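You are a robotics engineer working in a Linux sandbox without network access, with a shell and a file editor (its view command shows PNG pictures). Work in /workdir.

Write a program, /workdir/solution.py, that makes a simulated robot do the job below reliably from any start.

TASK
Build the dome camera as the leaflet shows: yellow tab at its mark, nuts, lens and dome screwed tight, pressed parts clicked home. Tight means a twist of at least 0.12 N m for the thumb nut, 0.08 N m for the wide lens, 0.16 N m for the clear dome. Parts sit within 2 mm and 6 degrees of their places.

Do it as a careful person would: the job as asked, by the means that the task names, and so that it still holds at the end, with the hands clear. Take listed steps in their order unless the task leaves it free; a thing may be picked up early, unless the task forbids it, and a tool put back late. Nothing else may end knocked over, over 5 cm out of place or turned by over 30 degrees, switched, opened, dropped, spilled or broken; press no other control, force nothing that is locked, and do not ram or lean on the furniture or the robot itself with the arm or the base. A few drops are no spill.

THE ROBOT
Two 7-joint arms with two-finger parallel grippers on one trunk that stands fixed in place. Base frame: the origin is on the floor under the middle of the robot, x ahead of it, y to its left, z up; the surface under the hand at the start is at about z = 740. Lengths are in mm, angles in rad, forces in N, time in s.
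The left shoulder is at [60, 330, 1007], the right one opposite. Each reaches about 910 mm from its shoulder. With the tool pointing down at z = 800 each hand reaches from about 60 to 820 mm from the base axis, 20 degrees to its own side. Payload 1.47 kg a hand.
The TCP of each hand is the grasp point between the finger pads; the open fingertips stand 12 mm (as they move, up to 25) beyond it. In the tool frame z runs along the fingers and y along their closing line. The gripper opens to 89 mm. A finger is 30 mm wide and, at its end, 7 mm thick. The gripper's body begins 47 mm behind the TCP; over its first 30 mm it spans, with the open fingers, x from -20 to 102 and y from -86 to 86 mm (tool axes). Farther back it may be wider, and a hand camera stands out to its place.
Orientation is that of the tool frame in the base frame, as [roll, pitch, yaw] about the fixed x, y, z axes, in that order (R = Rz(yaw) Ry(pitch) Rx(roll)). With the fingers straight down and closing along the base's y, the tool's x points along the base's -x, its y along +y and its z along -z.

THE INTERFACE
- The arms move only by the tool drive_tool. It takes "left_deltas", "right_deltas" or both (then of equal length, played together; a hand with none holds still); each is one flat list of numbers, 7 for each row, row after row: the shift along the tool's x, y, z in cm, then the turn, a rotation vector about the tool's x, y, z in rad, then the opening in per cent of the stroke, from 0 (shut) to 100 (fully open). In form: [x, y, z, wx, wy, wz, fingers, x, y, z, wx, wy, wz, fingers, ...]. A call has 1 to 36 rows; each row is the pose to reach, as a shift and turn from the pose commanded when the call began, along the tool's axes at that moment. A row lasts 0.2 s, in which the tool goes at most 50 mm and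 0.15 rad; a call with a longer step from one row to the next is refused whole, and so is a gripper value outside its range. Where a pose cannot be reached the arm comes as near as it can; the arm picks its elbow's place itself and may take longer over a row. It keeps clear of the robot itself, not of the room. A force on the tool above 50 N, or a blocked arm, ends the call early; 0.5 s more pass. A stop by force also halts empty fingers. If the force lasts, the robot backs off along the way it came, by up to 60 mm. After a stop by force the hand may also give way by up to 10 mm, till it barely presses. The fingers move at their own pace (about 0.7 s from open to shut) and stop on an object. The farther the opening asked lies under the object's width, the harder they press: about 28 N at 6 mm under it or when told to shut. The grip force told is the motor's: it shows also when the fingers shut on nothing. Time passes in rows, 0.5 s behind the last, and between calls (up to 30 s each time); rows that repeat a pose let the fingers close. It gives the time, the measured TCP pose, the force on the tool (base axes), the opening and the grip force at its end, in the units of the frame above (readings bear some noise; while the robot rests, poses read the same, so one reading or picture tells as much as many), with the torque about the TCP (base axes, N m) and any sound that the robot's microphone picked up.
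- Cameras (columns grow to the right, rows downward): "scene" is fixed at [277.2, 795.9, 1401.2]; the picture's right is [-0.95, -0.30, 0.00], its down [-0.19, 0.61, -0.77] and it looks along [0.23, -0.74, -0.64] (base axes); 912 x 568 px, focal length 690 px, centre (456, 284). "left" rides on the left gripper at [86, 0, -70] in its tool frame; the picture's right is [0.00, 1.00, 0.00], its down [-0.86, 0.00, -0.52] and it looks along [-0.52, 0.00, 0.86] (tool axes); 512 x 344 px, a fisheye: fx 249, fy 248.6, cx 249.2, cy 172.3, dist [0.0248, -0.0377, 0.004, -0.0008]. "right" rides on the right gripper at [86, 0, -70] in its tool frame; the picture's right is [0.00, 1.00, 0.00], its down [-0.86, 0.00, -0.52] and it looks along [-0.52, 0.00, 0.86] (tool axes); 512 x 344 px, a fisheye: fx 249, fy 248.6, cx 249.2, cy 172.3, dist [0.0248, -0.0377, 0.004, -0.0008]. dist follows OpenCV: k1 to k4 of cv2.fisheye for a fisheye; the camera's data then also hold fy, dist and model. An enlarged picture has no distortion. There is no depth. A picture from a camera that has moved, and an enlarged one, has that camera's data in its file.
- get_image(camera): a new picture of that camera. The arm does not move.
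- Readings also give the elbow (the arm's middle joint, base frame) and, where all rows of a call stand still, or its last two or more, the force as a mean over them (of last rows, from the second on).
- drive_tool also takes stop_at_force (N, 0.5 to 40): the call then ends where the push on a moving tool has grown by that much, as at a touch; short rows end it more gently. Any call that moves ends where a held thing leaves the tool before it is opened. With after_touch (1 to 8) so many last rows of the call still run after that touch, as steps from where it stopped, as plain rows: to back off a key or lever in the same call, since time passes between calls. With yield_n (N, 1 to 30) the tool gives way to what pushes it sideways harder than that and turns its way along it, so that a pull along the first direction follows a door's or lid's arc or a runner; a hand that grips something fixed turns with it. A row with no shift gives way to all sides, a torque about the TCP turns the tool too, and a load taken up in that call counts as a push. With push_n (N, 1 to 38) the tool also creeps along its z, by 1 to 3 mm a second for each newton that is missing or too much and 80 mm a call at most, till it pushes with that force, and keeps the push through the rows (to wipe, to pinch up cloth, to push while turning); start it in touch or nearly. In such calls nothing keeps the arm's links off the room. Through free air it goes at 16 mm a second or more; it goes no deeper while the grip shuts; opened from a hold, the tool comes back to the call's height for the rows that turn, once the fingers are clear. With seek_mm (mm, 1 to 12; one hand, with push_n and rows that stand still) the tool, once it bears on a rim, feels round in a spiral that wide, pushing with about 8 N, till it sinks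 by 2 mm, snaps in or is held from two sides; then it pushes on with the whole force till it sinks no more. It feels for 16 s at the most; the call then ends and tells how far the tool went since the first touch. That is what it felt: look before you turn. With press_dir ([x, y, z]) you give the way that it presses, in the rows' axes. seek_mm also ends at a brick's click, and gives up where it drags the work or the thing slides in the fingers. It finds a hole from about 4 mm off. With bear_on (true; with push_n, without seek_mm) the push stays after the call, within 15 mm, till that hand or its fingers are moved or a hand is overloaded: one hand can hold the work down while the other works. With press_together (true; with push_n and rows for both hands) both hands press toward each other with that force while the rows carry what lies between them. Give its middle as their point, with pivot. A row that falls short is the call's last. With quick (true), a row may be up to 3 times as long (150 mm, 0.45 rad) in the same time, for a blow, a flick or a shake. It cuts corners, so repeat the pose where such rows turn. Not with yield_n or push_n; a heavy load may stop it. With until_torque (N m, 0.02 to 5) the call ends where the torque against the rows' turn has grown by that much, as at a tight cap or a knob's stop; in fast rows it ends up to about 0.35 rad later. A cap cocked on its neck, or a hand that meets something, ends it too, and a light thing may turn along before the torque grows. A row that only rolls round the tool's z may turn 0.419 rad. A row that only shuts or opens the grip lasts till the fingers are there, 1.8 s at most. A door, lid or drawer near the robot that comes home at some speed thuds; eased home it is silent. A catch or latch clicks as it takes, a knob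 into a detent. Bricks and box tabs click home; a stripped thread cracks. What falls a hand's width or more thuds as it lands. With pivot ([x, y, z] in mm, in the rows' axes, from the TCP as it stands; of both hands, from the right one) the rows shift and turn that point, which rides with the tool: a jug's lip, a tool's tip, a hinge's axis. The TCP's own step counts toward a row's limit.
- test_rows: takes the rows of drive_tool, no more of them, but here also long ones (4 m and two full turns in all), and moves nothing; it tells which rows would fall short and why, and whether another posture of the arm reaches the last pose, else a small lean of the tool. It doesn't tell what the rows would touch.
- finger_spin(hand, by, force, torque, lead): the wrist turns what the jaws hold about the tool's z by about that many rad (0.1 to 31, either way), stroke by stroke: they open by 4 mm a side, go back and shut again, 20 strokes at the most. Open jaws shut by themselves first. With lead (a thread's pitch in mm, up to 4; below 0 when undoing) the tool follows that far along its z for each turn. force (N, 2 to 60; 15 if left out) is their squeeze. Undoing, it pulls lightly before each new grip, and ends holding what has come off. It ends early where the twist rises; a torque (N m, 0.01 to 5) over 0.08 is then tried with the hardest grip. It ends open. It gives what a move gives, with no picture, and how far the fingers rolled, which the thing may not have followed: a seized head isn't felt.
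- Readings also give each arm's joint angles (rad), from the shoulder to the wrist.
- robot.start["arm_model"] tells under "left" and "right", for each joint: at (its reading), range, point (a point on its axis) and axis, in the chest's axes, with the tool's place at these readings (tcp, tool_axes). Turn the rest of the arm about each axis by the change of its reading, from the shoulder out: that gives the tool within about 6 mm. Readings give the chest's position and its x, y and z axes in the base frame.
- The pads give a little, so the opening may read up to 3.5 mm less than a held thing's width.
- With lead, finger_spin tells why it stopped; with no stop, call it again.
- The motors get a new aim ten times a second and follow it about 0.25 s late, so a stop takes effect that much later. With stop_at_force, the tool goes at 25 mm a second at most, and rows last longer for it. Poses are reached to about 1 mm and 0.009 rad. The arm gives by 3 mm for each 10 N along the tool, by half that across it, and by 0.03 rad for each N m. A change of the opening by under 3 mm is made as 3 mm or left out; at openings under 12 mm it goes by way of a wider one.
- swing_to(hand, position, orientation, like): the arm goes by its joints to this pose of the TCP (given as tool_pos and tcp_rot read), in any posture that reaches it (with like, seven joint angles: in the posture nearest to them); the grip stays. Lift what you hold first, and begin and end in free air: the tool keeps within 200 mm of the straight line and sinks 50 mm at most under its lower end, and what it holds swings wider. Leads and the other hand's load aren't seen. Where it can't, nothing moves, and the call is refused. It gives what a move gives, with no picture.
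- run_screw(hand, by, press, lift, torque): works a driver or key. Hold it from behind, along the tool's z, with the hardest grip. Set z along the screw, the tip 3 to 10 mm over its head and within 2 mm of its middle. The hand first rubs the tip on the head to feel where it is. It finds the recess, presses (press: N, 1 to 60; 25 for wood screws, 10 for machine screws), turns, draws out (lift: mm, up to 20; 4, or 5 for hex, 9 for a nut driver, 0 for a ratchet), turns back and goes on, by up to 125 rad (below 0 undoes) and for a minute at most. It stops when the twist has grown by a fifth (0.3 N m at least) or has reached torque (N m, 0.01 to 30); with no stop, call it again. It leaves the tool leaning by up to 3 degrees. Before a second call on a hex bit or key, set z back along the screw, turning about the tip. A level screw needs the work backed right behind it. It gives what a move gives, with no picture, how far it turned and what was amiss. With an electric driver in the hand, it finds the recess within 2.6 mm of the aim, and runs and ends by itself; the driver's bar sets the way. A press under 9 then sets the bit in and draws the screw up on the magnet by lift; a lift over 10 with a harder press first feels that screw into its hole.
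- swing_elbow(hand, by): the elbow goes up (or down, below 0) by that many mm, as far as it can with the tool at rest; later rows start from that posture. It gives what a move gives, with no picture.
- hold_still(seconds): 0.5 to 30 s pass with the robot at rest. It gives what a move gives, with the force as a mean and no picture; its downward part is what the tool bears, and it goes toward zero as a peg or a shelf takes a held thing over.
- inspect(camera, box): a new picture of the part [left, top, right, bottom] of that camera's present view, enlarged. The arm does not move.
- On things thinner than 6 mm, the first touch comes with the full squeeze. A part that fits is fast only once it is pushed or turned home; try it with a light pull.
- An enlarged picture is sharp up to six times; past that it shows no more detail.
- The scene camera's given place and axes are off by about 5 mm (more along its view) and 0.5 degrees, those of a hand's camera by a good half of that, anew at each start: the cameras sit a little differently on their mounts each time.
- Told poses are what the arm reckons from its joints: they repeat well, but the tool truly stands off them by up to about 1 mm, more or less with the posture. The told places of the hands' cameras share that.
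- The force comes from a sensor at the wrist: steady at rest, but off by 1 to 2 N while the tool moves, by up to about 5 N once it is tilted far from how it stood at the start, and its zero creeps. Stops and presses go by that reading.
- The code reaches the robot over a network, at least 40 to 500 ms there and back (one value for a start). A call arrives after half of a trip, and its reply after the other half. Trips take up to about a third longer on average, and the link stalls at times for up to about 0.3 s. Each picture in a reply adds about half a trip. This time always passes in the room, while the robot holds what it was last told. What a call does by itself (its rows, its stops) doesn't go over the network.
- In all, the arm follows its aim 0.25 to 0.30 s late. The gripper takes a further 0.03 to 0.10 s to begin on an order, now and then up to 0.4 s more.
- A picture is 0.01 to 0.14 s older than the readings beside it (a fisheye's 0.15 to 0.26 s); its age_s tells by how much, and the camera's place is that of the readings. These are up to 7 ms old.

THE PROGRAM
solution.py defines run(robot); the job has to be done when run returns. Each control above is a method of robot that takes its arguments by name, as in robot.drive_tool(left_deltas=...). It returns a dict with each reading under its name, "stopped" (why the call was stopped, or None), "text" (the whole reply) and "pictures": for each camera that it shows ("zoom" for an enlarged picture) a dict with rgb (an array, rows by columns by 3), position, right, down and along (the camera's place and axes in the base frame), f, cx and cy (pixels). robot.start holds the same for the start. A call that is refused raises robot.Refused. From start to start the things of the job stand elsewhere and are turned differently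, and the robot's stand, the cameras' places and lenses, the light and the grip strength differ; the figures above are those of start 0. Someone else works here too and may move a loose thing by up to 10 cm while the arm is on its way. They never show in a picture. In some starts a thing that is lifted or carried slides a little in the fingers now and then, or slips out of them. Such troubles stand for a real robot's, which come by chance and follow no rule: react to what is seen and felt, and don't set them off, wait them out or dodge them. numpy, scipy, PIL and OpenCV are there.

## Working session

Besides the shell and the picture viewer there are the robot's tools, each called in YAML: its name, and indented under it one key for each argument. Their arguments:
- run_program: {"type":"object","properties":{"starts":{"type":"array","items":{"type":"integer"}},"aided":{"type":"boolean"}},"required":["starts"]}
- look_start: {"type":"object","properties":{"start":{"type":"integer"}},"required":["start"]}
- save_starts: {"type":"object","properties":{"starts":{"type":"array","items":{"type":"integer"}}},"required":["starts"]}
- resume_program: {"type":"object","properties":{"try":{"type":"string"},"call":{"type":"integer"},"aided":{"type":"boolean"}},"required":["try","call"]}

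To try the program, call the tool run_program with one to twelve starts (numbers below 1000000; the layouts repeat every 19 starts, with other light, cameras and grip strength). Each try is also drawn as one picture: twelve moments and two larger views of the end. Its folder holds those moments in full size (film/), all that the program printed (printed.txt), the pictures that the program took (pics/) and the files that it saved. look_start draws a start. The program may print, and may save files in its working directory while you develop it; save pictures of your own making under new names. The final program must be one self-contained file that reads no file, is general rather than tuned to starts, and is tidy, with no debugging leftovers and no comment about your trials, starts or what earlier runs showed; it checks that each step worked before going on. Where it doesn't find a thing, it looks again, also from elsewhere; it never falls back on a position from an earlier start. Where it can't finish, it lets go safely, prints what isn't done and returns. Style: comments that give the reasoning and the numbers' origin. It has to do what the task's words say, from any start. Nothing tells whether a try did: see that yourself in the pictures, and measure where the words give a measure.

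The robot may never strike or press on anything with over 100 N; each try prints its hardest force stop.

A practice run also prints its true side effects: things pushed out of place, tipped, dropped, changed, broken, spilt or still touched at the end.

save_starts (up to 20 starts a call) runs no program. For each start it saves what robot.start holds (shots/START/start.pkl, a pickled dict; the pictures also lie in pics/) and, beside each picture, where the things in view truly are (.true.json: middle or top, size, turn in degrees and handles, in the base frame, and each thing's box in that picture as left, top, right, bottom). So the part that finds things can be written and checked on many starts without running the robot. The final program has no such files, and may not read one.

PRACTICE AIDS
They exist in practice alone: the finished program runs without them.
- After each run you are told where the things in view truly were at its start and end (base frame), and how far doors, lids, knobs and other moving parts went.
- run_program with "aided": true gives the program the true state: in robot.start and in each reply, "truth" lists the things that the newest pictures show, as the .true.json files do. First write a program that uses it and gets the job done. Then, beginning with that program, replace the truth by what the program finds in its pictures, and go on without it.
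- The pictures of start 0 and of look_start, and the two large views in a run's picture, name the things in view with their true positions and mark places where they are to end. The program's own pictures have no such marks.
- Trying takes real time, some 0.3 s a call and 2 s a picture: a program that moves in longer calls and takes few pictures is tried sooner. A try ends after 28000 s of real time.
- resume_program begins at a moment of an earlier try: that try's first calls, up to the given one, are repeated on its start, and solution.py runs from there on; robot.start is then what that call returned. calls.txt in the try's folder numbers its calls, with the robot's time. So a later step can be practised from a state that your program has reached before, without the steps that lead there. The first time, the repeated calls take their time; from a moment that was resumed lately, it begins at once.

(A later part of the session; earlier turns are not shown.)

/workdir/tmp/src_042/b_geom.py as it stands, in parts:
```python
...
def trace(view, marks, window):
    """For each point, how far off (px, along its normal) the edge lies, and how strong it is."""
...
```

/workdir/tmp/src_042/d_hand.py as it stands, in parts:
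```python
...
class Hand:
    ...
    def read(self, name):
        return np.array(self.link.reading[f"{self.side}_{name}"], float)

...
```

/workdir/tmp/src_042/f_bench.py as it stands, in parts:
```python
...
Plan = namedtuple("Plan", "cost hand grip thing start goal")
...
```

View /workdir/tmp/a.png

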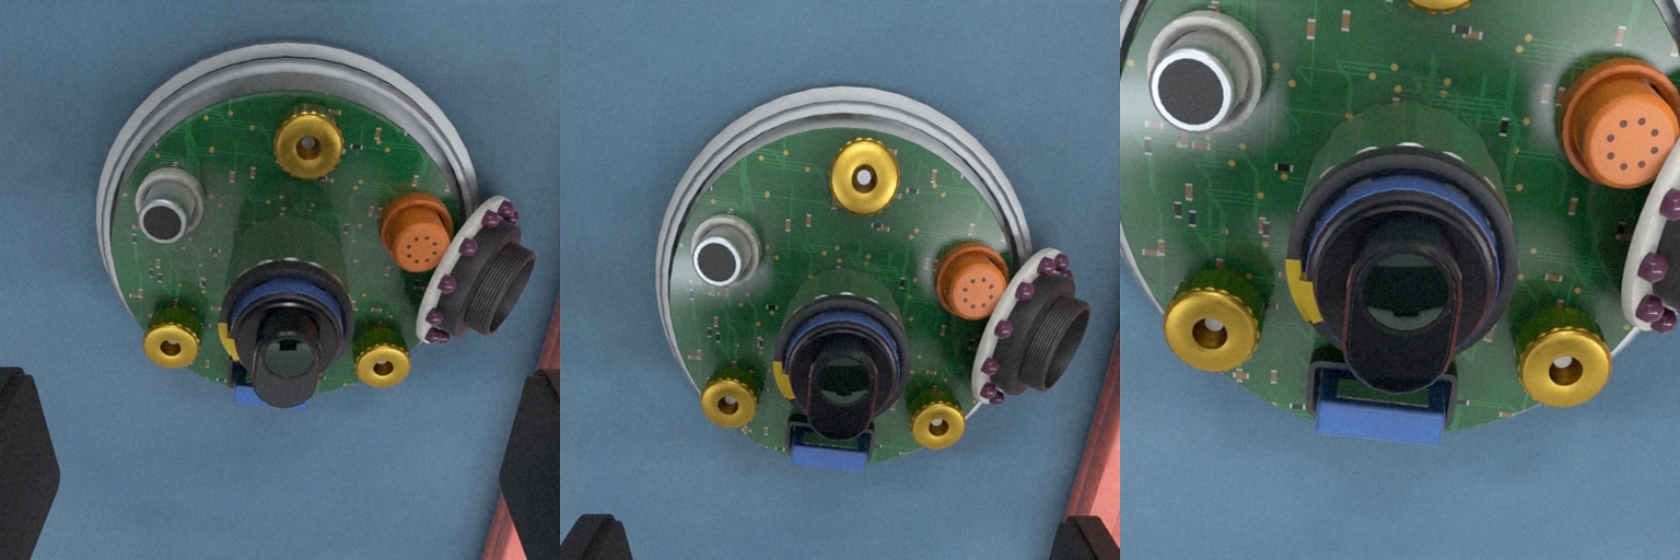

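```bash
cd /workdir && cat > t42.py <<'EOF'
import sys,re,glob
run=sys.argv[1]
for d in sorted(glob.glob(f'runs/{run}_start*')):
    L=open(d+'/trace.txt').read().split('\n')
    for i,l in enumerate(L):
        if 'HOLD_DOWN' in l:
            t=[x for x in L[max(0,i-6):i] if 'TIGHTEN' in x][0].split('TIGHTEN')[1].split('@')[0]
            out=[d[-2:],l.split()[0],t[:12].strip(),l.split()[-1]]
            side=l.split()[3][0].upper()
            for x in L[i+1:i+20]:
                m=re.search(r'\. ([LR]) (\d+) \[(.*?)\] y(\S+) l(\S+) w(\S+) s(\S+)',x)
                if 'SWING' in x: out.append('SWING')
                elif m and m[1]==side: out.append('%s:s%s'%(m[2],m[7])+('!' if 'reach' in x else ''))
                if 'LOWER' in x: break
            j=next(k for k in range(i,len(L)) if '= tighten' in L[k] or 'TROUBLE' in L[k])
            out.append('||')
            for x in L[j-1:j+40]:
                m=re.search(r'\. ([LR]) (\d+) \[(.*?)\] y(\S+) l(\S+) w(\S+) s(\S+)',x)
                if 'SWING '+l.split()[3] in x: out.append('SWING')
                elif m and m[1]==side: out.append('%s:z%d:s%s'%(m[2],float(m[3].split()[2]),m[7])+('!' if 'reach' in x else ''))
                if 'FIT ' in x: break
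            print(' '.join(out))
EOF
python3 t42.py 043
```

```text
55 225 left thumb 0.564 13:s-0.03 2:s-0.02 SWING 2:s-0.48 13:s0.47 5:s0.80 3:s0.80 || 8:z847:s0.53 17:z979:s0.10
55 360 left thumb 0.714 21:s-0.45 13:s-0.42 SWING 5:s-0.90 3:s-0.91 || 8:z846:s-0.66 13:z980:s0.16
55 492 left thumb 0.765 12:s0.00 2:s0.03 SWING 2:s-0.54 13:s-0.47 SWING 5:s-1.04 3:s-1.10 || 8:z846:s-0.75 13:z980:s0.13
55 788 right wide -0.718 22:s-0.72 12:s-2.60 5:s-2.58 5:s-0.75 SWING 5:s0.68 5:s0.81 3:s0.82 || 8:z851:s0.70 2:z866:s0.66 SWING 2:z850:s0.25 12:z980:s0.66 2:z1024:s0.65 SWING 2:z980:s0.00
55 974 right clear -0.719 11:s-0.59 SWING 12:s-2.57 5:s-0.98 SWING 5:s0.50 5:s0.66 3:s0.67 || 8:z842:s0.54 2:z852:s0.51 SWING 2:z842:s0.20 12:z979:s0.59 2:z1015:s0.57 SWING 2:z979:s-0.00
56 312 left thumb 0.814 24:s-0.45 12:s-0.73 5:s-0.86 3:s-0.87 || 8:z844:s-0.77 12:z980:s0.02
56 457 left thumb 0.708 11:s-0.26 12:s-0.65 5:s-0.94 3:s-0.96 || 8:z845:s-0.76 13:z980:s0.18
56 598 left thumb 0.906 13:s0.03 2:s0.05 SWING 2:s-0.55 12:s-0.67 5:s-0.70 3:s-0.70 || 8:z844:s-0.70 SWING 13:z980:s0.10
56 966 right wide -0.803 20:s-0.63 SWING 13:s-2.30 5:s-1.04 SWING 5:s-0.90 5:s-0.98 3:s-0.99 || 8:z852:s-0.92 7:z1101:s-0.20 SWING 7:z851:s-0.60 14:z979:s0.24 SWING
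56 1155 right clear -0.810 10:s-0.57 2:s-0.55 SWING 2:s-0.89 12:s-2.33 5:s-1.07 SWING 5:s-0.66 5:s-0.72 3:s-0.73 || 8:z843:s-0.63 6:z1054:s-0.18 SWING 6:z842:s-0.61 13:z980:s0.24 SWING
58 240 left thumb 0.812 14:s-0.03 2:s-0.02 SWING 2:s-0.56 12:s-0.74 SWING 5:s-1.12 3:s-1.14 || 8:z849:s-0.88 12:z979:s0.08
58 375 left thumb 0.612 10:s-0.14 2:s-0.13 SWING 2:s-0.51 12:s-0.20 SWING 5:s-0.65 3:s-0.64 || 8:z848:s-0.54 12:z981:s0.15
58 506 left thumb 0.452 27:s0.59 8:s0.54 2:s0.55 SWING 2:s-0.40 13:s0.84 2:s0.72 SWING 2:s0.50 5:s0.70 3:s0.71 || 8:z848:s0.58 16:z980:s0.14
58 824 right wide -0.802 15:s-0.71 13:s-2.14 4:s-0.93 SWING 4:s-0.85 5:s-0.94 3:s-0.95 || 8:z852:s-0.88 7:z1080:s-0.23 SWING 7:z852:s-0.59 14:z979:s0.20
58 1134 right clear -0.800 17:s-0.58 2:s-0.56 SWING 2:s-0.89 12:s-2.40 5:s-1.08 SWING 5:s-0.78 5:s-0.87 3:s-0.89 || 8:z842:s-0.79 6:z1059:s-0.29 SWING 6:z843:s-0.43 14:z979:s0.28 2:z987:s0.28 SWING 2:z979:s-0.00
59 225 left thumb 0.923 14:s0.11 2:s0.14 SWING 2:s-0.55 13:s-0.71 SWING 5:s-1.15 3:s-1.18 || 8:z846:s-0.88 13:z979:s0.07
59 372 right thumb -0.745 11:s-0.28 12:s-0.75 5:s-1.48 3:s-1.50 || 8:z845:s-0.89 12:z980:s0.03
59 511 left thumb 0.435 29:s0.30 2:s0.31 SWING 2:s-0.41 13:s-0.01 3:s-0.14 SWING 3:s0.84 5:s1.22 3:s1.26 || 8:z847:s0.89 16:z980:s0.27 2:z986:s0.27 SWING 2:z980:s0.01
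59 803 right wide -0.674 25:s-0.78 12:s-2.61 5:s-0.79 SWING 5:s0.21 5:s0.33 3:s0.34 || 8:z852:s0.23 SWING 12:z980:s0.49 2:z1004:s0.48 SWING 2:z979:s-0.00
59 972 right clear -0.677 12:s-0.35 2:s-0.32 SWING 2:s-0.89 11:s-2.33 4:s-0.99 SWING 4:s0.17 5:s0.22 3:s0.22 || 8:z842:s0.18 12:z980:s0.54 2:z1011:s0.53 SWING 2:z980:s-0.00
60 231 left thumb 0.852 22:s-0.52 12:s-0.81 5:s-0.99 3:s-0.99 || 8:z846:s-0.85 12:z980:s-0.07
60 363 left thumb 0.509 27:s0.28 8:s0.25 2:s0.26 SWING 2:s-0.44 12:s0.22 SWING 5:s0.73 3:s0.73 || 8:z846:s0.43 SWING 16:z980:s0.17
60 503 left thumb 0.783 21:s-0.39 12:s-0.85 5:s-1.20 3:s-1.23 || 8:z845:s-0.93 12:z981:s0.02
60 1214 right wide -0.839 27:s-0.94 13:s-2.59 5:s-2.49 SWING 5:s-0.39 5:s-0.48 3:s-0.58 || 6:z800:s-0.66 1:z800:s-0.71 5:z825:s-0.66 8:z1115:s-0.05 SWING 8:z965:s-1.55 14:z981:s0.17 23:z966:s0.32 15:z960:s0.39 2:z978:s0.39 SWING 2:z960:s0.00 6:z960:s0.00 6:z959:s-0.00 6:z959:s-0.04 7:z961:s-0.02 10:z959:s-0.12 8:z960:s-0.08 3:z960:s-0.07 7:z959:s0.04 9:z960:s0.03 7:z959:s0.18 8:z960:s0.24 SWING 11:z980:s-0.14
60 1315 right wide -0.849 28:s-0.97 13:s-1.70 5:s-1.02 SWING 5:s-0.57 5:s-0.65 3:s-0.66 || 6:z797:s-0.81 1:z797:s-0.81 5:z823:s-0.77 8:z1085:s-0.09! SWING 7:z822:s-1.82 14:z979:s0.24 SWING 23:z965:s0.09 16:z960:s0.14 6:z959:s-0.01 5:z960:s-0.01 SWING 6:z959:s-0.16 7:z960:s-0.15 2:z966:s-0.14 SWING 2:z959:s-0.00 10:z958:s-0.09 8:z960:s-0.05 3:z960:s-0.05 7:z959:s0.02 9:z959:s0.02 7:z960:s0.11 8:z959:s0.17 11:z980:s0.02
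60 1419 right wide -0.850 27:s-0.85 14:s-2.51 5:s-2.18 SWING 5:s-0.35 5:s-0.61 3:s-0.63 || 8:z845:s-0.70 1:z845:s-0.70 5:z877:s-0.61 5:z1014:s-0.37 SWING 5:z876:s-0.28 14:z981:s0.33 2:z992:s0.33 SWING 2:z981:s-0.01 19:z826:s1.41 2:z853:s1.34 SWING 2:z826:s1.40
61 240 right thumb -0.692 8:s-0.06 2:s-0.05 SWING 2:s-0.53 14:s0.26 SWING 5:s-0.13 3:s-0.13 || 8:z845:s-0.13 14:z980:s0.16
61 378 left thumb 0.708 8:s-0.09 2:s-0.08 SWING 2:s-0.54 12:s-0.68 SWING 5:s-1.06 3:s-1.13 || 8:z845:s-0.85 12:z979:s0.08
61 515 left thumb 0.874 12:s-0.15 2:s-0.14 SWING 2:s-0.56 11:s-0.80 5:s-0.90 3:s-0.90 || 8:z844:s-0.83 12:z980:s-0.09
61 1153 right wide -0.891 25:s-0.71 14:s-1.90 4:s-0.95 SWING 4:s1.44 5:s1.30 3:s1.29 || 8:z851:s1.29 7:z1115:s0.64 SWING 7:z851:s-0.94 14:z980:s0.36 2:z993:s0.36 SWING 2:z980:s-0.00
61 1394 right clear -0.889 21:s-0.67 SWING 13:s-2.22 5:s-1.03 SWING 5:s-0.82 5:s-0.90 3:s-0.91 || 8:z841:s-0.84 8:z1118:s-0.16 SWING 8:z841:s-0.99 14:z980:s0.20 SWING
62 259 right thumb -0.663 26:s0.54 8:s0.50 3:s0.52 SWING 3:s-0.48 13:s-0.29 2:s-0.39 SWING 2:s0.70 5:s1.54 3:s1.63 || 8:z846:s0.90 17:z981:s0.22 SWING
62 405 left thumb 0.804 8:s-0.07 2:s-0.06 SWING 2:s-0.55 11:s-1.06 SWING 5:s-1.76 3:s-1.79 || 8:z846:s-0.98 13:z979:s-0.04
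62 548 left thumb 0.531 26:s0.37 9:s0.31 2:s0.32 SWING 2:s-0.47 12:s-0.55 2:s-0.53 SWING 2:s0.67 5:s1.72 3:s1.75 || 8:z847:s0.68 16:z979:s0.21 SWING
62 885 right wide -0.694 28:s0.58 8:s0.46 3:s0.52 SWING 3:s-0.62 SWING 13:s1.42 4:s1.12 SWING 4:s-0.19 5:s-0.47 3:s-0.48 || 8:z852:s-0.29 SWING 22:z978:s-2.23 9:z1070:s-2.28! SWING 4:z978:s0.02
62 1195 right clear -0.702 14:s-0.27 2:s-0.23 SWING 2:s-0.37 2:s-0.34 SWING 2:s-0.37 13:s1.42 4:s1.13 SWING 4:s-0.18 5:s-0.43 3:s-0.45 || 8:z844:s-0.25 SWING 22:z978:s-2.25 9:z1065:s-2.27! SWING 3:z977:s0.01
63 222 right thumb -0.925 10:s-0.35 14:s-0.62 5:s-0.72 3:s-0.72 || 8:z844:s-0.67 14:z979:s0.11
63 367 left thumb 0.501 9:s-0.27 11:s-0.11 5:s0.62 3:s0.61 || 8:z844:s0.40 11:z980:s0.10
63 507 left thumb 0.829 10:s-0.19 2:s-0.18 SWING 2:s-0.55 11:s-0.92 SWING 5:s-1.18 3:s-1.21 || 8:z846:s-0.97 SWING 12:z980:s-0.01
63 841 right wide -0.856 12:s-0.46 2:s-0.44 SWING 2:s-0.89 14:s-2.62 5:s-2.51 SWING 5:s-0.52 5:s-0.62 3:s-0.68 || 8:z849:s-0.70 6:z1064:s-0.16 SWING 6:z849:s-0.66 14:z980:s0.16
63 1024 right clear -0.861 14:s-0.13 2:s-0.09 SWING 2:s-0.89 13:s-2.67 5:s-2.25 SWING 5:s-0.31 5:s-0.57 3:s-0.59 || 8:z841:s-0.55 6:z1036:s-0.14 SWING 6:z841:s-0.58 14:z980:s0.19
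64 311 left thumb 0.799 26:s-0.65 12:s-0.41 2:s-0.44 SWING 2:s-0.73 5:s-1.15 3:s-1.20 || 8:z847:s-0.83 13:z979:s0.11
64 446 left thumb 0.836 12:s-0.10 2:s-0.08 SWING 2:s-0.56 13:s-0.67 SWING 5:s-1.16 3:s-1.19 || 8:z845:s-0.88 13:z980:s0.12
64 584 left thumb 0.421 26:s0.57 8:s0.51 2:s0.53 SWING 2:s-0.40 13:s0.06 3:s-0.04 SWING 3:s0.76 5:s0.96 3:s0.98 || 8:z845:s0.80 16:z981:s0.29 5:z980:s0.29 2:z988:s0.29 SWING 2:z979:s0.01
64 899 right wide -0.711 14:s-0.69 12:s-2.47 5:s-0.76 SWING 5:s-0.09 5:s-0.47 3:s-0.56 || 8:z853:s-0.37 4:z959:s-0.31 SWING 4:z854:s-0.41 12:z980:s0.14
64 1075 right clear -0.716 12:s-0.22 2:s-0.17 SWING 2:s-0.89 12:s-2.52 5:s-1.01 SWING 5:s0.65 5:s0.79 3:s0.79 || 8:z842:s0.66 2:z855:s0.64 SWING 2:z842:s0.28 12:z978:s0.70 3:z1029:s0.68 SWING 3:z978:s-0.01
65 298 left thumb 0.951 24:s-0.70 14:s-0.26 2:s-0.27 SWING 2:s-0.72 5:s-0.86 3:s-0.84 || 8:z845:s-0.74 14:z979:s0.14
65 438 left thumb 0.664 10:s-0.06 2:s-0.05 SWING 2:s-0.52 14:s0.26 5:s0.34 3:s0.34 || 8:z844:s0.27 14:z978:s-0.06
65 575 left thumb 0.999 11:s-0.41 14:s-0.71 5:s-0.79 3:s-0.80 || 8:z844:s-0.72 14:z981:s0.09
65 930 right wide -0.712 12:s-0.61 SWING 12:s-2.24 5:s-1.04 SWING 5:s0.01 5:s-0.26 3:s-0.29 || 8:z852:s-0.18 4:z978:s0.12 SWING 4:z852:s-0.49 12:z980:s0.28 2:z988:s0.28 SWING 2:z980:s-0.00
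65 1100 right clear -0.717 11:s-0.52 2:s-0.50 SWING 2:s-0.88 11:s-2.27 5:s-1.05 SWING 5:s-0.67 5:s-0.79 3:s-0.81 || 1:z789:s-0.81 5:z820:s-0.72 7:z1056:s-0.28 SWING 7:z820:s-0.85 14:z980:s0.11 23:z966:s0.24 15:z959:s0.28 2:z969:s0.28 SWING 2:z960:s0.00 6:z959:s-0.00 6:z959:s-0.00 6:z959:s-0.05 7:z960:s-0.02 11:z960:s-0.11 8:z960:s-0.07 3:z959:s-0.08 7:z959:s0.03 9:z959:s0.04 7:z959:s0.19 8:z960:s0.25 SWING 11:z979:s-0.13
65 1200 left clear 0.851 27:s-0.92 13:s-2.33 5:s-2.16 SWING 5:s-0.31 5:s-0.45 3:s-0.46 || 8:z841:s-0.37 6:z1059:s0.01 SWING 6:z841:s-0.91 13:z980:s0.21 SWING
66 223 right thumb -1.025 14:s-0.48 14:s-0.54 5:s-0.54 3:s-0.56 || 8:z847:s-0.56 SWING 14:z980:s0.16
66 356 left thumb 0.127 27:s0.58 2:s0.57 SWING 2:s-0.21 12:s0.12 2:s0.00 SWING 2:s0.99 5:s1.35 3:s1.41 || 8:z847:s1.02 14:z980:s0.29 2:z988:s0.29 SWING 2:z979:s0.00
66 501 right thumb -0.695 27:s0.30 6:s0.29 2:s0.30 SWING 2:s-0.49 15:s0.74 2:s0.68 SWING 2:s0.31 5:s0.39 3:s0.37 || 8:z845:s0.35 18:z979:s0.22 SWING
66 829 right wide -0.893 12:s-0.52 2:s-0.50 SWING 2:s-0.87 14:s-2.81 5:s-2.72 SWING 5:s-0.98 5:s-1.04 3:s-1.05 || 8:z853:s-1.07 7:z1114:s-0.14 SWING 7:z853:s-1.82 16:z978:s0.08
66 999 right clear -0.894 16:s-0.24 2:s-0.19 SWING 2:s-0.89 14:s-2.84 5:s-2.55 SWING 5:s-0.49 5:s-0.87 3:s-0.95 || 8:z844:s-0.87 6:z1069:s-0.25 SWING 7:z844:s-1.82 15:z978:s0.05
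67 207 left thumb 0.768 26:s-0.76 13:s-1.06 4:s-0.72 SWING 4:s-0.39 5:s-0.38 3:s-0.39 || 8:z845:s-0.40 13:z979:s-0.02
67 345 left thumb 0.103 28:s0.37 2:s0.38 SWING 2:s-0.20 14:s0.10 5:s0.09 SWING 5:s0.78 5:s0.88 3:s0.90 || 8:z845:s0.81 15:z980:s0.31 5:z980:s0.32 2:z990:s0.32 SWING 2:z980:s0.01
67 494 left thumb 0.623 19:s0.03 2:s0.04 SWING 2:s-0.51 14:s0.80 2:s0.72 SWING 2:s0.39 5:s0.47 3:s0.47 || 8:z843:s0.41 17:z979:s0.16
67 864 right wide -0.657 25:s-0.83 11:s-2.36 5:s-0.92 SWING 5:s0.69 5:s0.81 3:s0.80 || 8:z852:s0.69 2:z868:s0.64 SWING 2:z852:s0.33 12:z979:s0.67 3:z1025:s0.66 SWING 3:z979:s-0.00
67 1050 right clear -0.658 12:s-0.60 SWING 11:s-2.29 5:s-0.99 SWING 5:s0.50 5:s0.65 3:s0.66 || 8:z844:s0.50 2:z849:s0.48 SWING 2:z844:s0.27 11:z980:s0.59 2:z1016:s0.58 SWING 2:z981:s0.00
```

```bash
cd /workdir && sed -n '835,860p;905,928p;975,992p' runs/043_start61/trace.txt | cut -c1-280; grep -n "LEARN" -A1 runs/043_start61/trace.txt | cut -c1-330 | head -8
```

```text
 570 1179.5    . R 8 [ 532.3 -132.6  844.3] y2.44 l0.52 w0.27 s-0.83 g0.0/22 [-0.4 -0.5 -0.6]   
 570 1179.5   = tighten True
 571 1180.5   . L 1 [613.4 -34.8 788.5] y-2.22 l0.00 w1.57 s0.07 g23.6/0 [ 0.   0.3 -0.3]   
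 572 1182.2   . L 5 [613.4 -34.4 826.7] y-2.22 l0.00 w1.56 s0.06 g23.6/0 [ 0.2  0.2 -0.4]   
 572 1182.2   FIND_FITTED left thumb nut@[ 29.55 -23.1   16.7 ]
 573 1185.4    . R 12 [ 379.8 -379.6  980. ] y1.99 l0.00 w0.90 s-0.09 g0.0/22 [-0.1 -0.3  0.1]   
 574 1187.2    . L 5 [586.8 -70.1 827.2] y-2.22 l0.00 w1.63 s0.06 g23.6/0 [0.1 0.1 0.1]   
 575 1187.2     FIT base with its board view 575 [585.7  -70.65 739.85] yaw 88.4 lean 0.000 sup 0.61 n 455 moved [1.74 0.05 0.16] 0.3 true-fit [-0.7  -0.35  0.15] yaw 0.6
 576 1187.2    FIT thumb nut view 576 [608.98 -41.38 757.42] yaw 88.4 lean 0.004 sup 0.87 n 135 moved [0.95 0.56 1.03] 0.3 true-fit [ 0.02  0.38 -0.42] yaw 82.6
 576 1187.2   = find_fitted [0.36 0.64 0.87] y-0.0
 576 1187.2  DO radio card@[  0.  -35.8  16.7] 0
 576 1187.2   RELAY Plan(75.6 right radio card[ 764. -163.  740.] y-1.28 held[ 9.49 -0.   32.72] lean0.20 -> (array([490., -50., 740.]), 2.09))
 576 1187.2    PICK Plan(75.6 right radio card[ 764. -163.  740.] y-1.28 held[ 9.49 -0.   32.72] lean0.20 -> (array([490., -50., 740.]), 2.09))
 577 1194.2     . L 16 [380.6 380.3 980.1] y-2.08 l0.01 w1.00 s0.09 g23.6/0 [ 0.1  0.3 -0.3]   
 578 1197.8     . R 11 [ 678.6 -162.4  831.9] y1.12 l0.19 w2.29 s-0.00 g30.0/0 [-0.3 -0.7  0.1]   
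 579 1200.1     . R 8 [ 677.9 -162.8  834. ] y0.40 l0.20 w3.02 s0.02 g30.0/0 [ 0.  -0.7 -0.2]   
 580 1201.5     . R 3 [ 678.2 -163.1  832.6] y0.43 l0.20 w2.98 s-0.00 g30.0/0 [-0.1 -0.6 -0.3]   
 581 1203.3     . R 4 [ 767.2 -162.2  827.2] y0.67 l0.21 w2.68 s-0.02 g30.0/0 [-0.1 -0.6 -0.1]   
 582 1205.0     . R 5 [ 766.8 -161.4  827.4] y0.35 l0.20 w3.01 s-0.01 g30.0/0 [ 0.  -0.5 -0.3]   
 582 1205.0     TROUBLE pick the right hand does not reach its place
 582 1205.0  WITHDRAW
 583 1206.2   . R 1 [ 766.7 -161.3  827.2] y0.35 l0.20 w3.01 s-0.01 g38.0/0 [ 0.  -0.5 -0.3]   
 584 1208.0   . R 5 [ 757.8 -164.5  871.2] y0.35 l0.20 w3.01 s-0.01 g38.0/0 [-0.2 -0.5 -0.2]   
 585 1209.4   . R 3 [ 728.7 -165.4  871.3] y0.48 l0.20 w2.88 s-0.02 g38.0/0 [-0.1 -0.5 -0.2]   
 586 1210.7   . R 3 [ 728.3 -164.2  871. ] y0.36 l0.20 w3.02 s0.00 g38.0/0 [-0.2 -0.5 -0.1]   
 587 1214.3   . R 14 [ 379.  -380.2  978.9] y1.17 l0.00 w1.84 s0.03 g38.0/0 [-0.2 -0.5  0.3]   
 638 1330.0    FIT base with its board view 638 [584.9  -71.94 739.67] yaw -88.2 lean 0.002 sup 0.31 n 647 moved [-0.46  0.33 -0.76] -176.4 true-fit [0.1  0.94 0.33] yaw 177.2
 638 1330.0    FIT base with its board view 638 [584.88 -71.88 739.81] yaw -15.1 lean 0.002 sup 0.42 n 645 moved [-0.48  0.39 -0.62] -103.3 true-fit [0.12 0.88 0.19] yaw 104.1
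 638 1330.0  DO radio card@[  0.  -35.8  16.7] 0
 638 1330.0   RELAY Plan(104.3 right radio card[ 764. -163.  740.] y-1.29 held[ 9.49 -0.   32.72] lean0.20 -> (array([490., -50., 740.]), 2.09))
 638 1330.0    PICK Plan(104.3 right radio card[ 764. -163.  740.] y-1.29 held[ 9.49 -0.   32.72] lean0.20 -> (array([490., -50., 740.]), 2.09))
 639 1339.4     . R 24 [ 634.8 -119.8  827.3] y-2.90 l0.11 w-0.12 s-0.22 g29.6/0 [ 0.2 -0.8  0.4]   
 640 1344.9     . R 24 [ 676.6 -160.6  827.1] y0.49 l0.20 w2.37 s-0.55 g29.6/0 [-0.3 -0.7 -0.2]   
 641 1346.8     . R 6 [ 677.4 -162.4  826.6] y0.28 l0.20 w2.58 s-0.55 g29.6/0 [ 0.  -0.8 -0.3]   
 642 1348.8     . R 6 [ 766.9 -161.7  826.6] y0.28 l0.20 w2.71 s-0.39 g29.6/0 [-0.2 -0.7 -0.4]   
 643 1350.2     . R 3 [ 766.9 -161.8  875.1] y0.28 l0.20 w2.74 s-0.36 g29.6/0 [ 0.1 -0.8 -0.4]   
 644 1352.1     . SWING right [ 0.7   1.07 -0.96  1.04  0.9   1.18  2.74] -> [ 0.29  0.86 -0.1   1.09  0.1   0.99  3.05] want [0.23 0.91 0.   1.14 0.01 0.89 3.05] [0.1 0.  0.2]  
 645 1353.4     . R 3 [ 766.7 -162.1  826.4] y0.28 l0.20 w3.04 s-0.06 g29.6/0 [-0.1 -0.8 -0.2]   
 646 1353.4      FIT radio card view 646 [ 759.24 -167.79  740.02] yaw -74.5 lean 0.000 sup 0.58 n 88 moved [-5.04 -5.27  0.24] -0.4 true-fit [ 6.76  3.79 -0.02] yaw -0.5
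 646 1353.4     CLOSE_ON right [ 761.94 -167.04  773.97] y-164.5 21.700
 647 1355.2      . R 2 [ 762.1 -166.7  826.2] y0.27 l0.20 w3.04 s-0.06 g29.6/0 [ 0.  -0.7 -0.3]   
 647 1355.2      LOWER [ 761.94 -167.04  773.97] y-164.5 5
 648 1358.4       . R 12 [ 761.5 -167.2  774.5] y0.27 l0.20 w3.01 s-0.09 g29.6/0 [ 0.  -0.6 -0.1] stop_=4  
 648 1358.4      = lower 0.528
 649 1359.7      . R 1 [ 761.6 -167.1  774.5] y0.28 l0.20 w3.00 s-0.09 g0.0/22 [-0.1 -0.8 -0.1]   
 649 1359.7      TROUBLE close_on the fingers do not get round the part
 649 1359.7  WITHDRAW
 650 1360.7   . R 1 [ 761.6 -167.1  774.5] y0.28 l0.20 w3.00 s-0.09 g0.0/23 [-0.2 -0.6  0. ]   
 651 1362.4   . R 5 [ 753.2 -169.   818.6] y0.28 l0.20 w3.00 s-0.09 g0.0/23 [-0.1 -0.7 -0.3]   
 652 1364.0   . R 4 [ 700.4 -169.1  827.6] y0.47 l0.20 w2.80 s-0.12 g0.0/23 [-0.2 -0.5 -0.3]   
 702 1479.0   RELAY Plan(53.8 right radio card[ 780. -229.  740.] y-1.27 held[ 9.49 -0.   32.72] lean0.20 -> (array([490., -50., 740.]), 2.09))
 702 1479.0    PICK Plan(53.8 right radio card[ 780. -229.  740.] y-1.27 held[ 9.49 -0.   32.72] lean0.20 -> (array([490., -50., 740.]), 2.09))
 703 1488.3     . R 24 [ 638.5 -160.2  833.1] y-2.90 l0.11 w-0.01 s-0.05 g29.6/0 [ 0.  -0.7  0.2]   
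 704 1493.9     . R 24 [ 679.8 -228.6  833.4] y0.52 l0.20 w2.38 s-0.41 g29.6/0 [-0.1 -0.5  0. ]   
 705 1495.9     . R 6 [ 678.8 -229.7  833.4] y0.30 l0.20 w2.61 s-0.40 g29.6/0 [-0.1 -0.7 -0.4]   
 706 1498.1     . R 7 [ 782.9 -228.   827.1] y0.31 l0.20 w2.69 s-0.28 g29.6/0 [ 0.1 -0.5 -0.4]   
 707 1499.2     . R 2 [ 782.9 -228.2  845.7] y0.31 l0.20 w2.70 s-0.28 g29.6/0 [ 0.1 -0.6 -0.3]   
 708 1501.0     . SWING right [ 0.45  0.99 -0.59  1.07  0.62  1.03  2.7 ] -> [ 0.14  0.91 -0.03  1.09  0.08  0.94  2.92] want [0.13 0.94 0.   1.1  0.05 0.91 2.94] [ 0.2 -0.2 -0.3]  
 709 1502.2     . R 2 [ 782.3 -227.6  827.4] y0.31 l0.19 w2.92 s-0.05 g29.6/0 [-0.1 -0.6 -0.4]   
 710 1502.2      FIT radio card view 710 [ 775.01 -236.54  740.01] yaw -74.5 lean 0.000 sup 0.49 n 88 moved [-4.67 -7.14  0.19] -2.0 true-fit [ 5.99  3.54 -0.01] yaw -0.5
 710 1502.2     CLOSE_ON right [ 777.71 -235.8   773.96] y-164.5 21.700
 711 1503.9      . R 2 [ 777.8 -236.1  827.8] y0.27 l0.20 w2.96 s-0.05 g29.6/0 [ 0.1 -0.7 -0.5]   
 711 1503.9      LOWER [ 777.71 -235.8   773.96] y-164.5 5
 712 1507.0       . R 12 [ 777.9 -236.2  774. ] y0.28 l0.20 w2.94 s-0.06 g29.6/0 [ 0.  -0.4 -0.2] stop_=4  
 712 1507.0      = lower 0.036
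 713 1508.3      . R 1 [ 777.8 -236.2  774. ] y0.28 l0.20 w2.94 s-0.06 g0.0/23 [ 0.1 -0.5 -0.3]   
 713 1508.3      TROUBLE close_on the fingers do not get round the part
 713 1508.3  WITHDRAW
40:  54   85.4   LEARN 12 missing [] work (array([ 631.65, -100.39,  740.63]), -1.71) leaflet [(np.float64(799.0), 0.01)] trays 2
41-  54   85.4      nut[489. -41.]0.85 nut[594. 193.]0.90 seal[ 545. -225.]0.93 sleeve[413. 284.]0.70 microphone[602.  -6.]0.67 capsule[551. 147.]0.94 ring[ 466. -243.]0.69 dome[ 629. -260.]0.67 housing[ 591. -384.]0.88 nut[626. 122.]0.82 module[498. 247.]0.55 lens[ 476. -353.]0.64 liner[ 507. -120.]0.66 sleeve[489. 185.]0.54 sl
--
894: 631 1296.3   LEARN 12 missing [] work (array([585.36, -72.27, 740.43]), 1.54) leaflet [(np.float64(799.0), 0.0)] trays 2
895- 631 1296.3      seal[ 545. -225.]0.92 housing[ 591. -384.]0.92 ring[ 466. -243.]0.70 capsule[550. 147.]0.93 dome[ 629. -260.]0.70 microphone[603.  -3.]0.54 lens[ 477. -353.]0.63 module[497. 248.]0.55 liner[ 507. -120.]0.66 card(st)[ 764. -163.]0.65
--
964: 698 1447.5   LEARN 12 missing [] work (array([585.33, -72.31, 740.51]), 1.54) leaflet [(np.float64(799.0), 0.01)] trays 2
965- 698 1447.5      seal[ 545. -225.]0.92 housing[ 591. -384.]0.91 dome[ 629. -260.]0.70 ring[ 467. -243.]0.68 capsule[550. 147.]0.94 microphone[604.  -4.]0.61 lens[ 477. -353.]0.64 liner[ 507. -120.]0.62 card(st)[ 780. -229.]0.67 module[497. 248.]0.50
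```

```bash
cd /workdir && for f in runs/03[5-9]_start*/trace.txt runs/04*_start*/trace.txt; do python3 - "$f" <<'EOF'
import sys,re
L=open(sys.argv[1]).read().split('\n')
for i,l in enumerate(L):
    if 'left the tool' in l and 'STOP' in l:
        p=[x for x in L[:i] if 'PICK' in x]; j=max(k for k in range(i) if 'PICK' in L[k]) if p else 0
        if i-j<30: print(sys.argv[1][5:16],len(p),p[-1].split('Plan(')[1][:50],'|',L[i-1].split()[1],l[:75])
EOF
done
```

```text
036_start43 17 0.7 right night module[498.  96. 748.] y-0.85 held | 1524.4  744 1527.2   . R 23 [490.9  37.7 833. ] y-1.70 l0.00 w-0.66 s0.07 g0.0/23 
036_start44 1 20.6 right spacer sleeve[517.  -0. 740.] y2.88 hel | 118.8   57  121.3   . R 11 [ 501.6 -107.3  806.8] y2.57 l0.01 w1.19 s0.15 g0.0/22
036_start45 22 63.3 right light seal[ 474. -308.  748.] y3.14 hel | 2254.5 1337 2255.9   . R 22 [ 468.7 -321.6  851.2] y-3.14 l0.79 w-0.99 s-1.00 g0.0
038_start47 8 12.8 left thumb nut[429. 162. 748.] y-1.83 held[-8 | 622.6  331  625.1   . L 20 [458.4  94.7 823.7] y-1.91 l0.01 w1.71 s-0.05 g0.0/22 
038_start50 24 0.0 right housing[ 668. -356.  748.] y2.09 held[ 0 | 1874.6  960 1877.1   . R 26 [ 648.7 -293.4  875.3] y2.18 l0.00 w1.03 s0.00 g0.0/15
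043_start58 22 0.0 right housing[ 625. -337.  749.] y1.05 held[ 0 | 1923.2  962 1924.9   . R 24 [ 626.1 -336.7  874.1] y1.04 l0.00 w2.08 s-0.01 g0.0/2
043_start60 17 0.0 right infrared ring[ 413. -244.  740.] y1.05 h | 1359.7  718 1364.2   . R 19 [558.  -11.5 848.1] y1.55 l0.00 w2.34 s0.17 g0.0/22 [-
043_start67 11 0.8 right radio card[357.  90. 740.] y2.12 held[ 0 | 1082.5  566 1086.5      . R 24 [376.1 106.7 778.2] y3.02 l0.00 w0.92 s-0.15 g0.0/2
```

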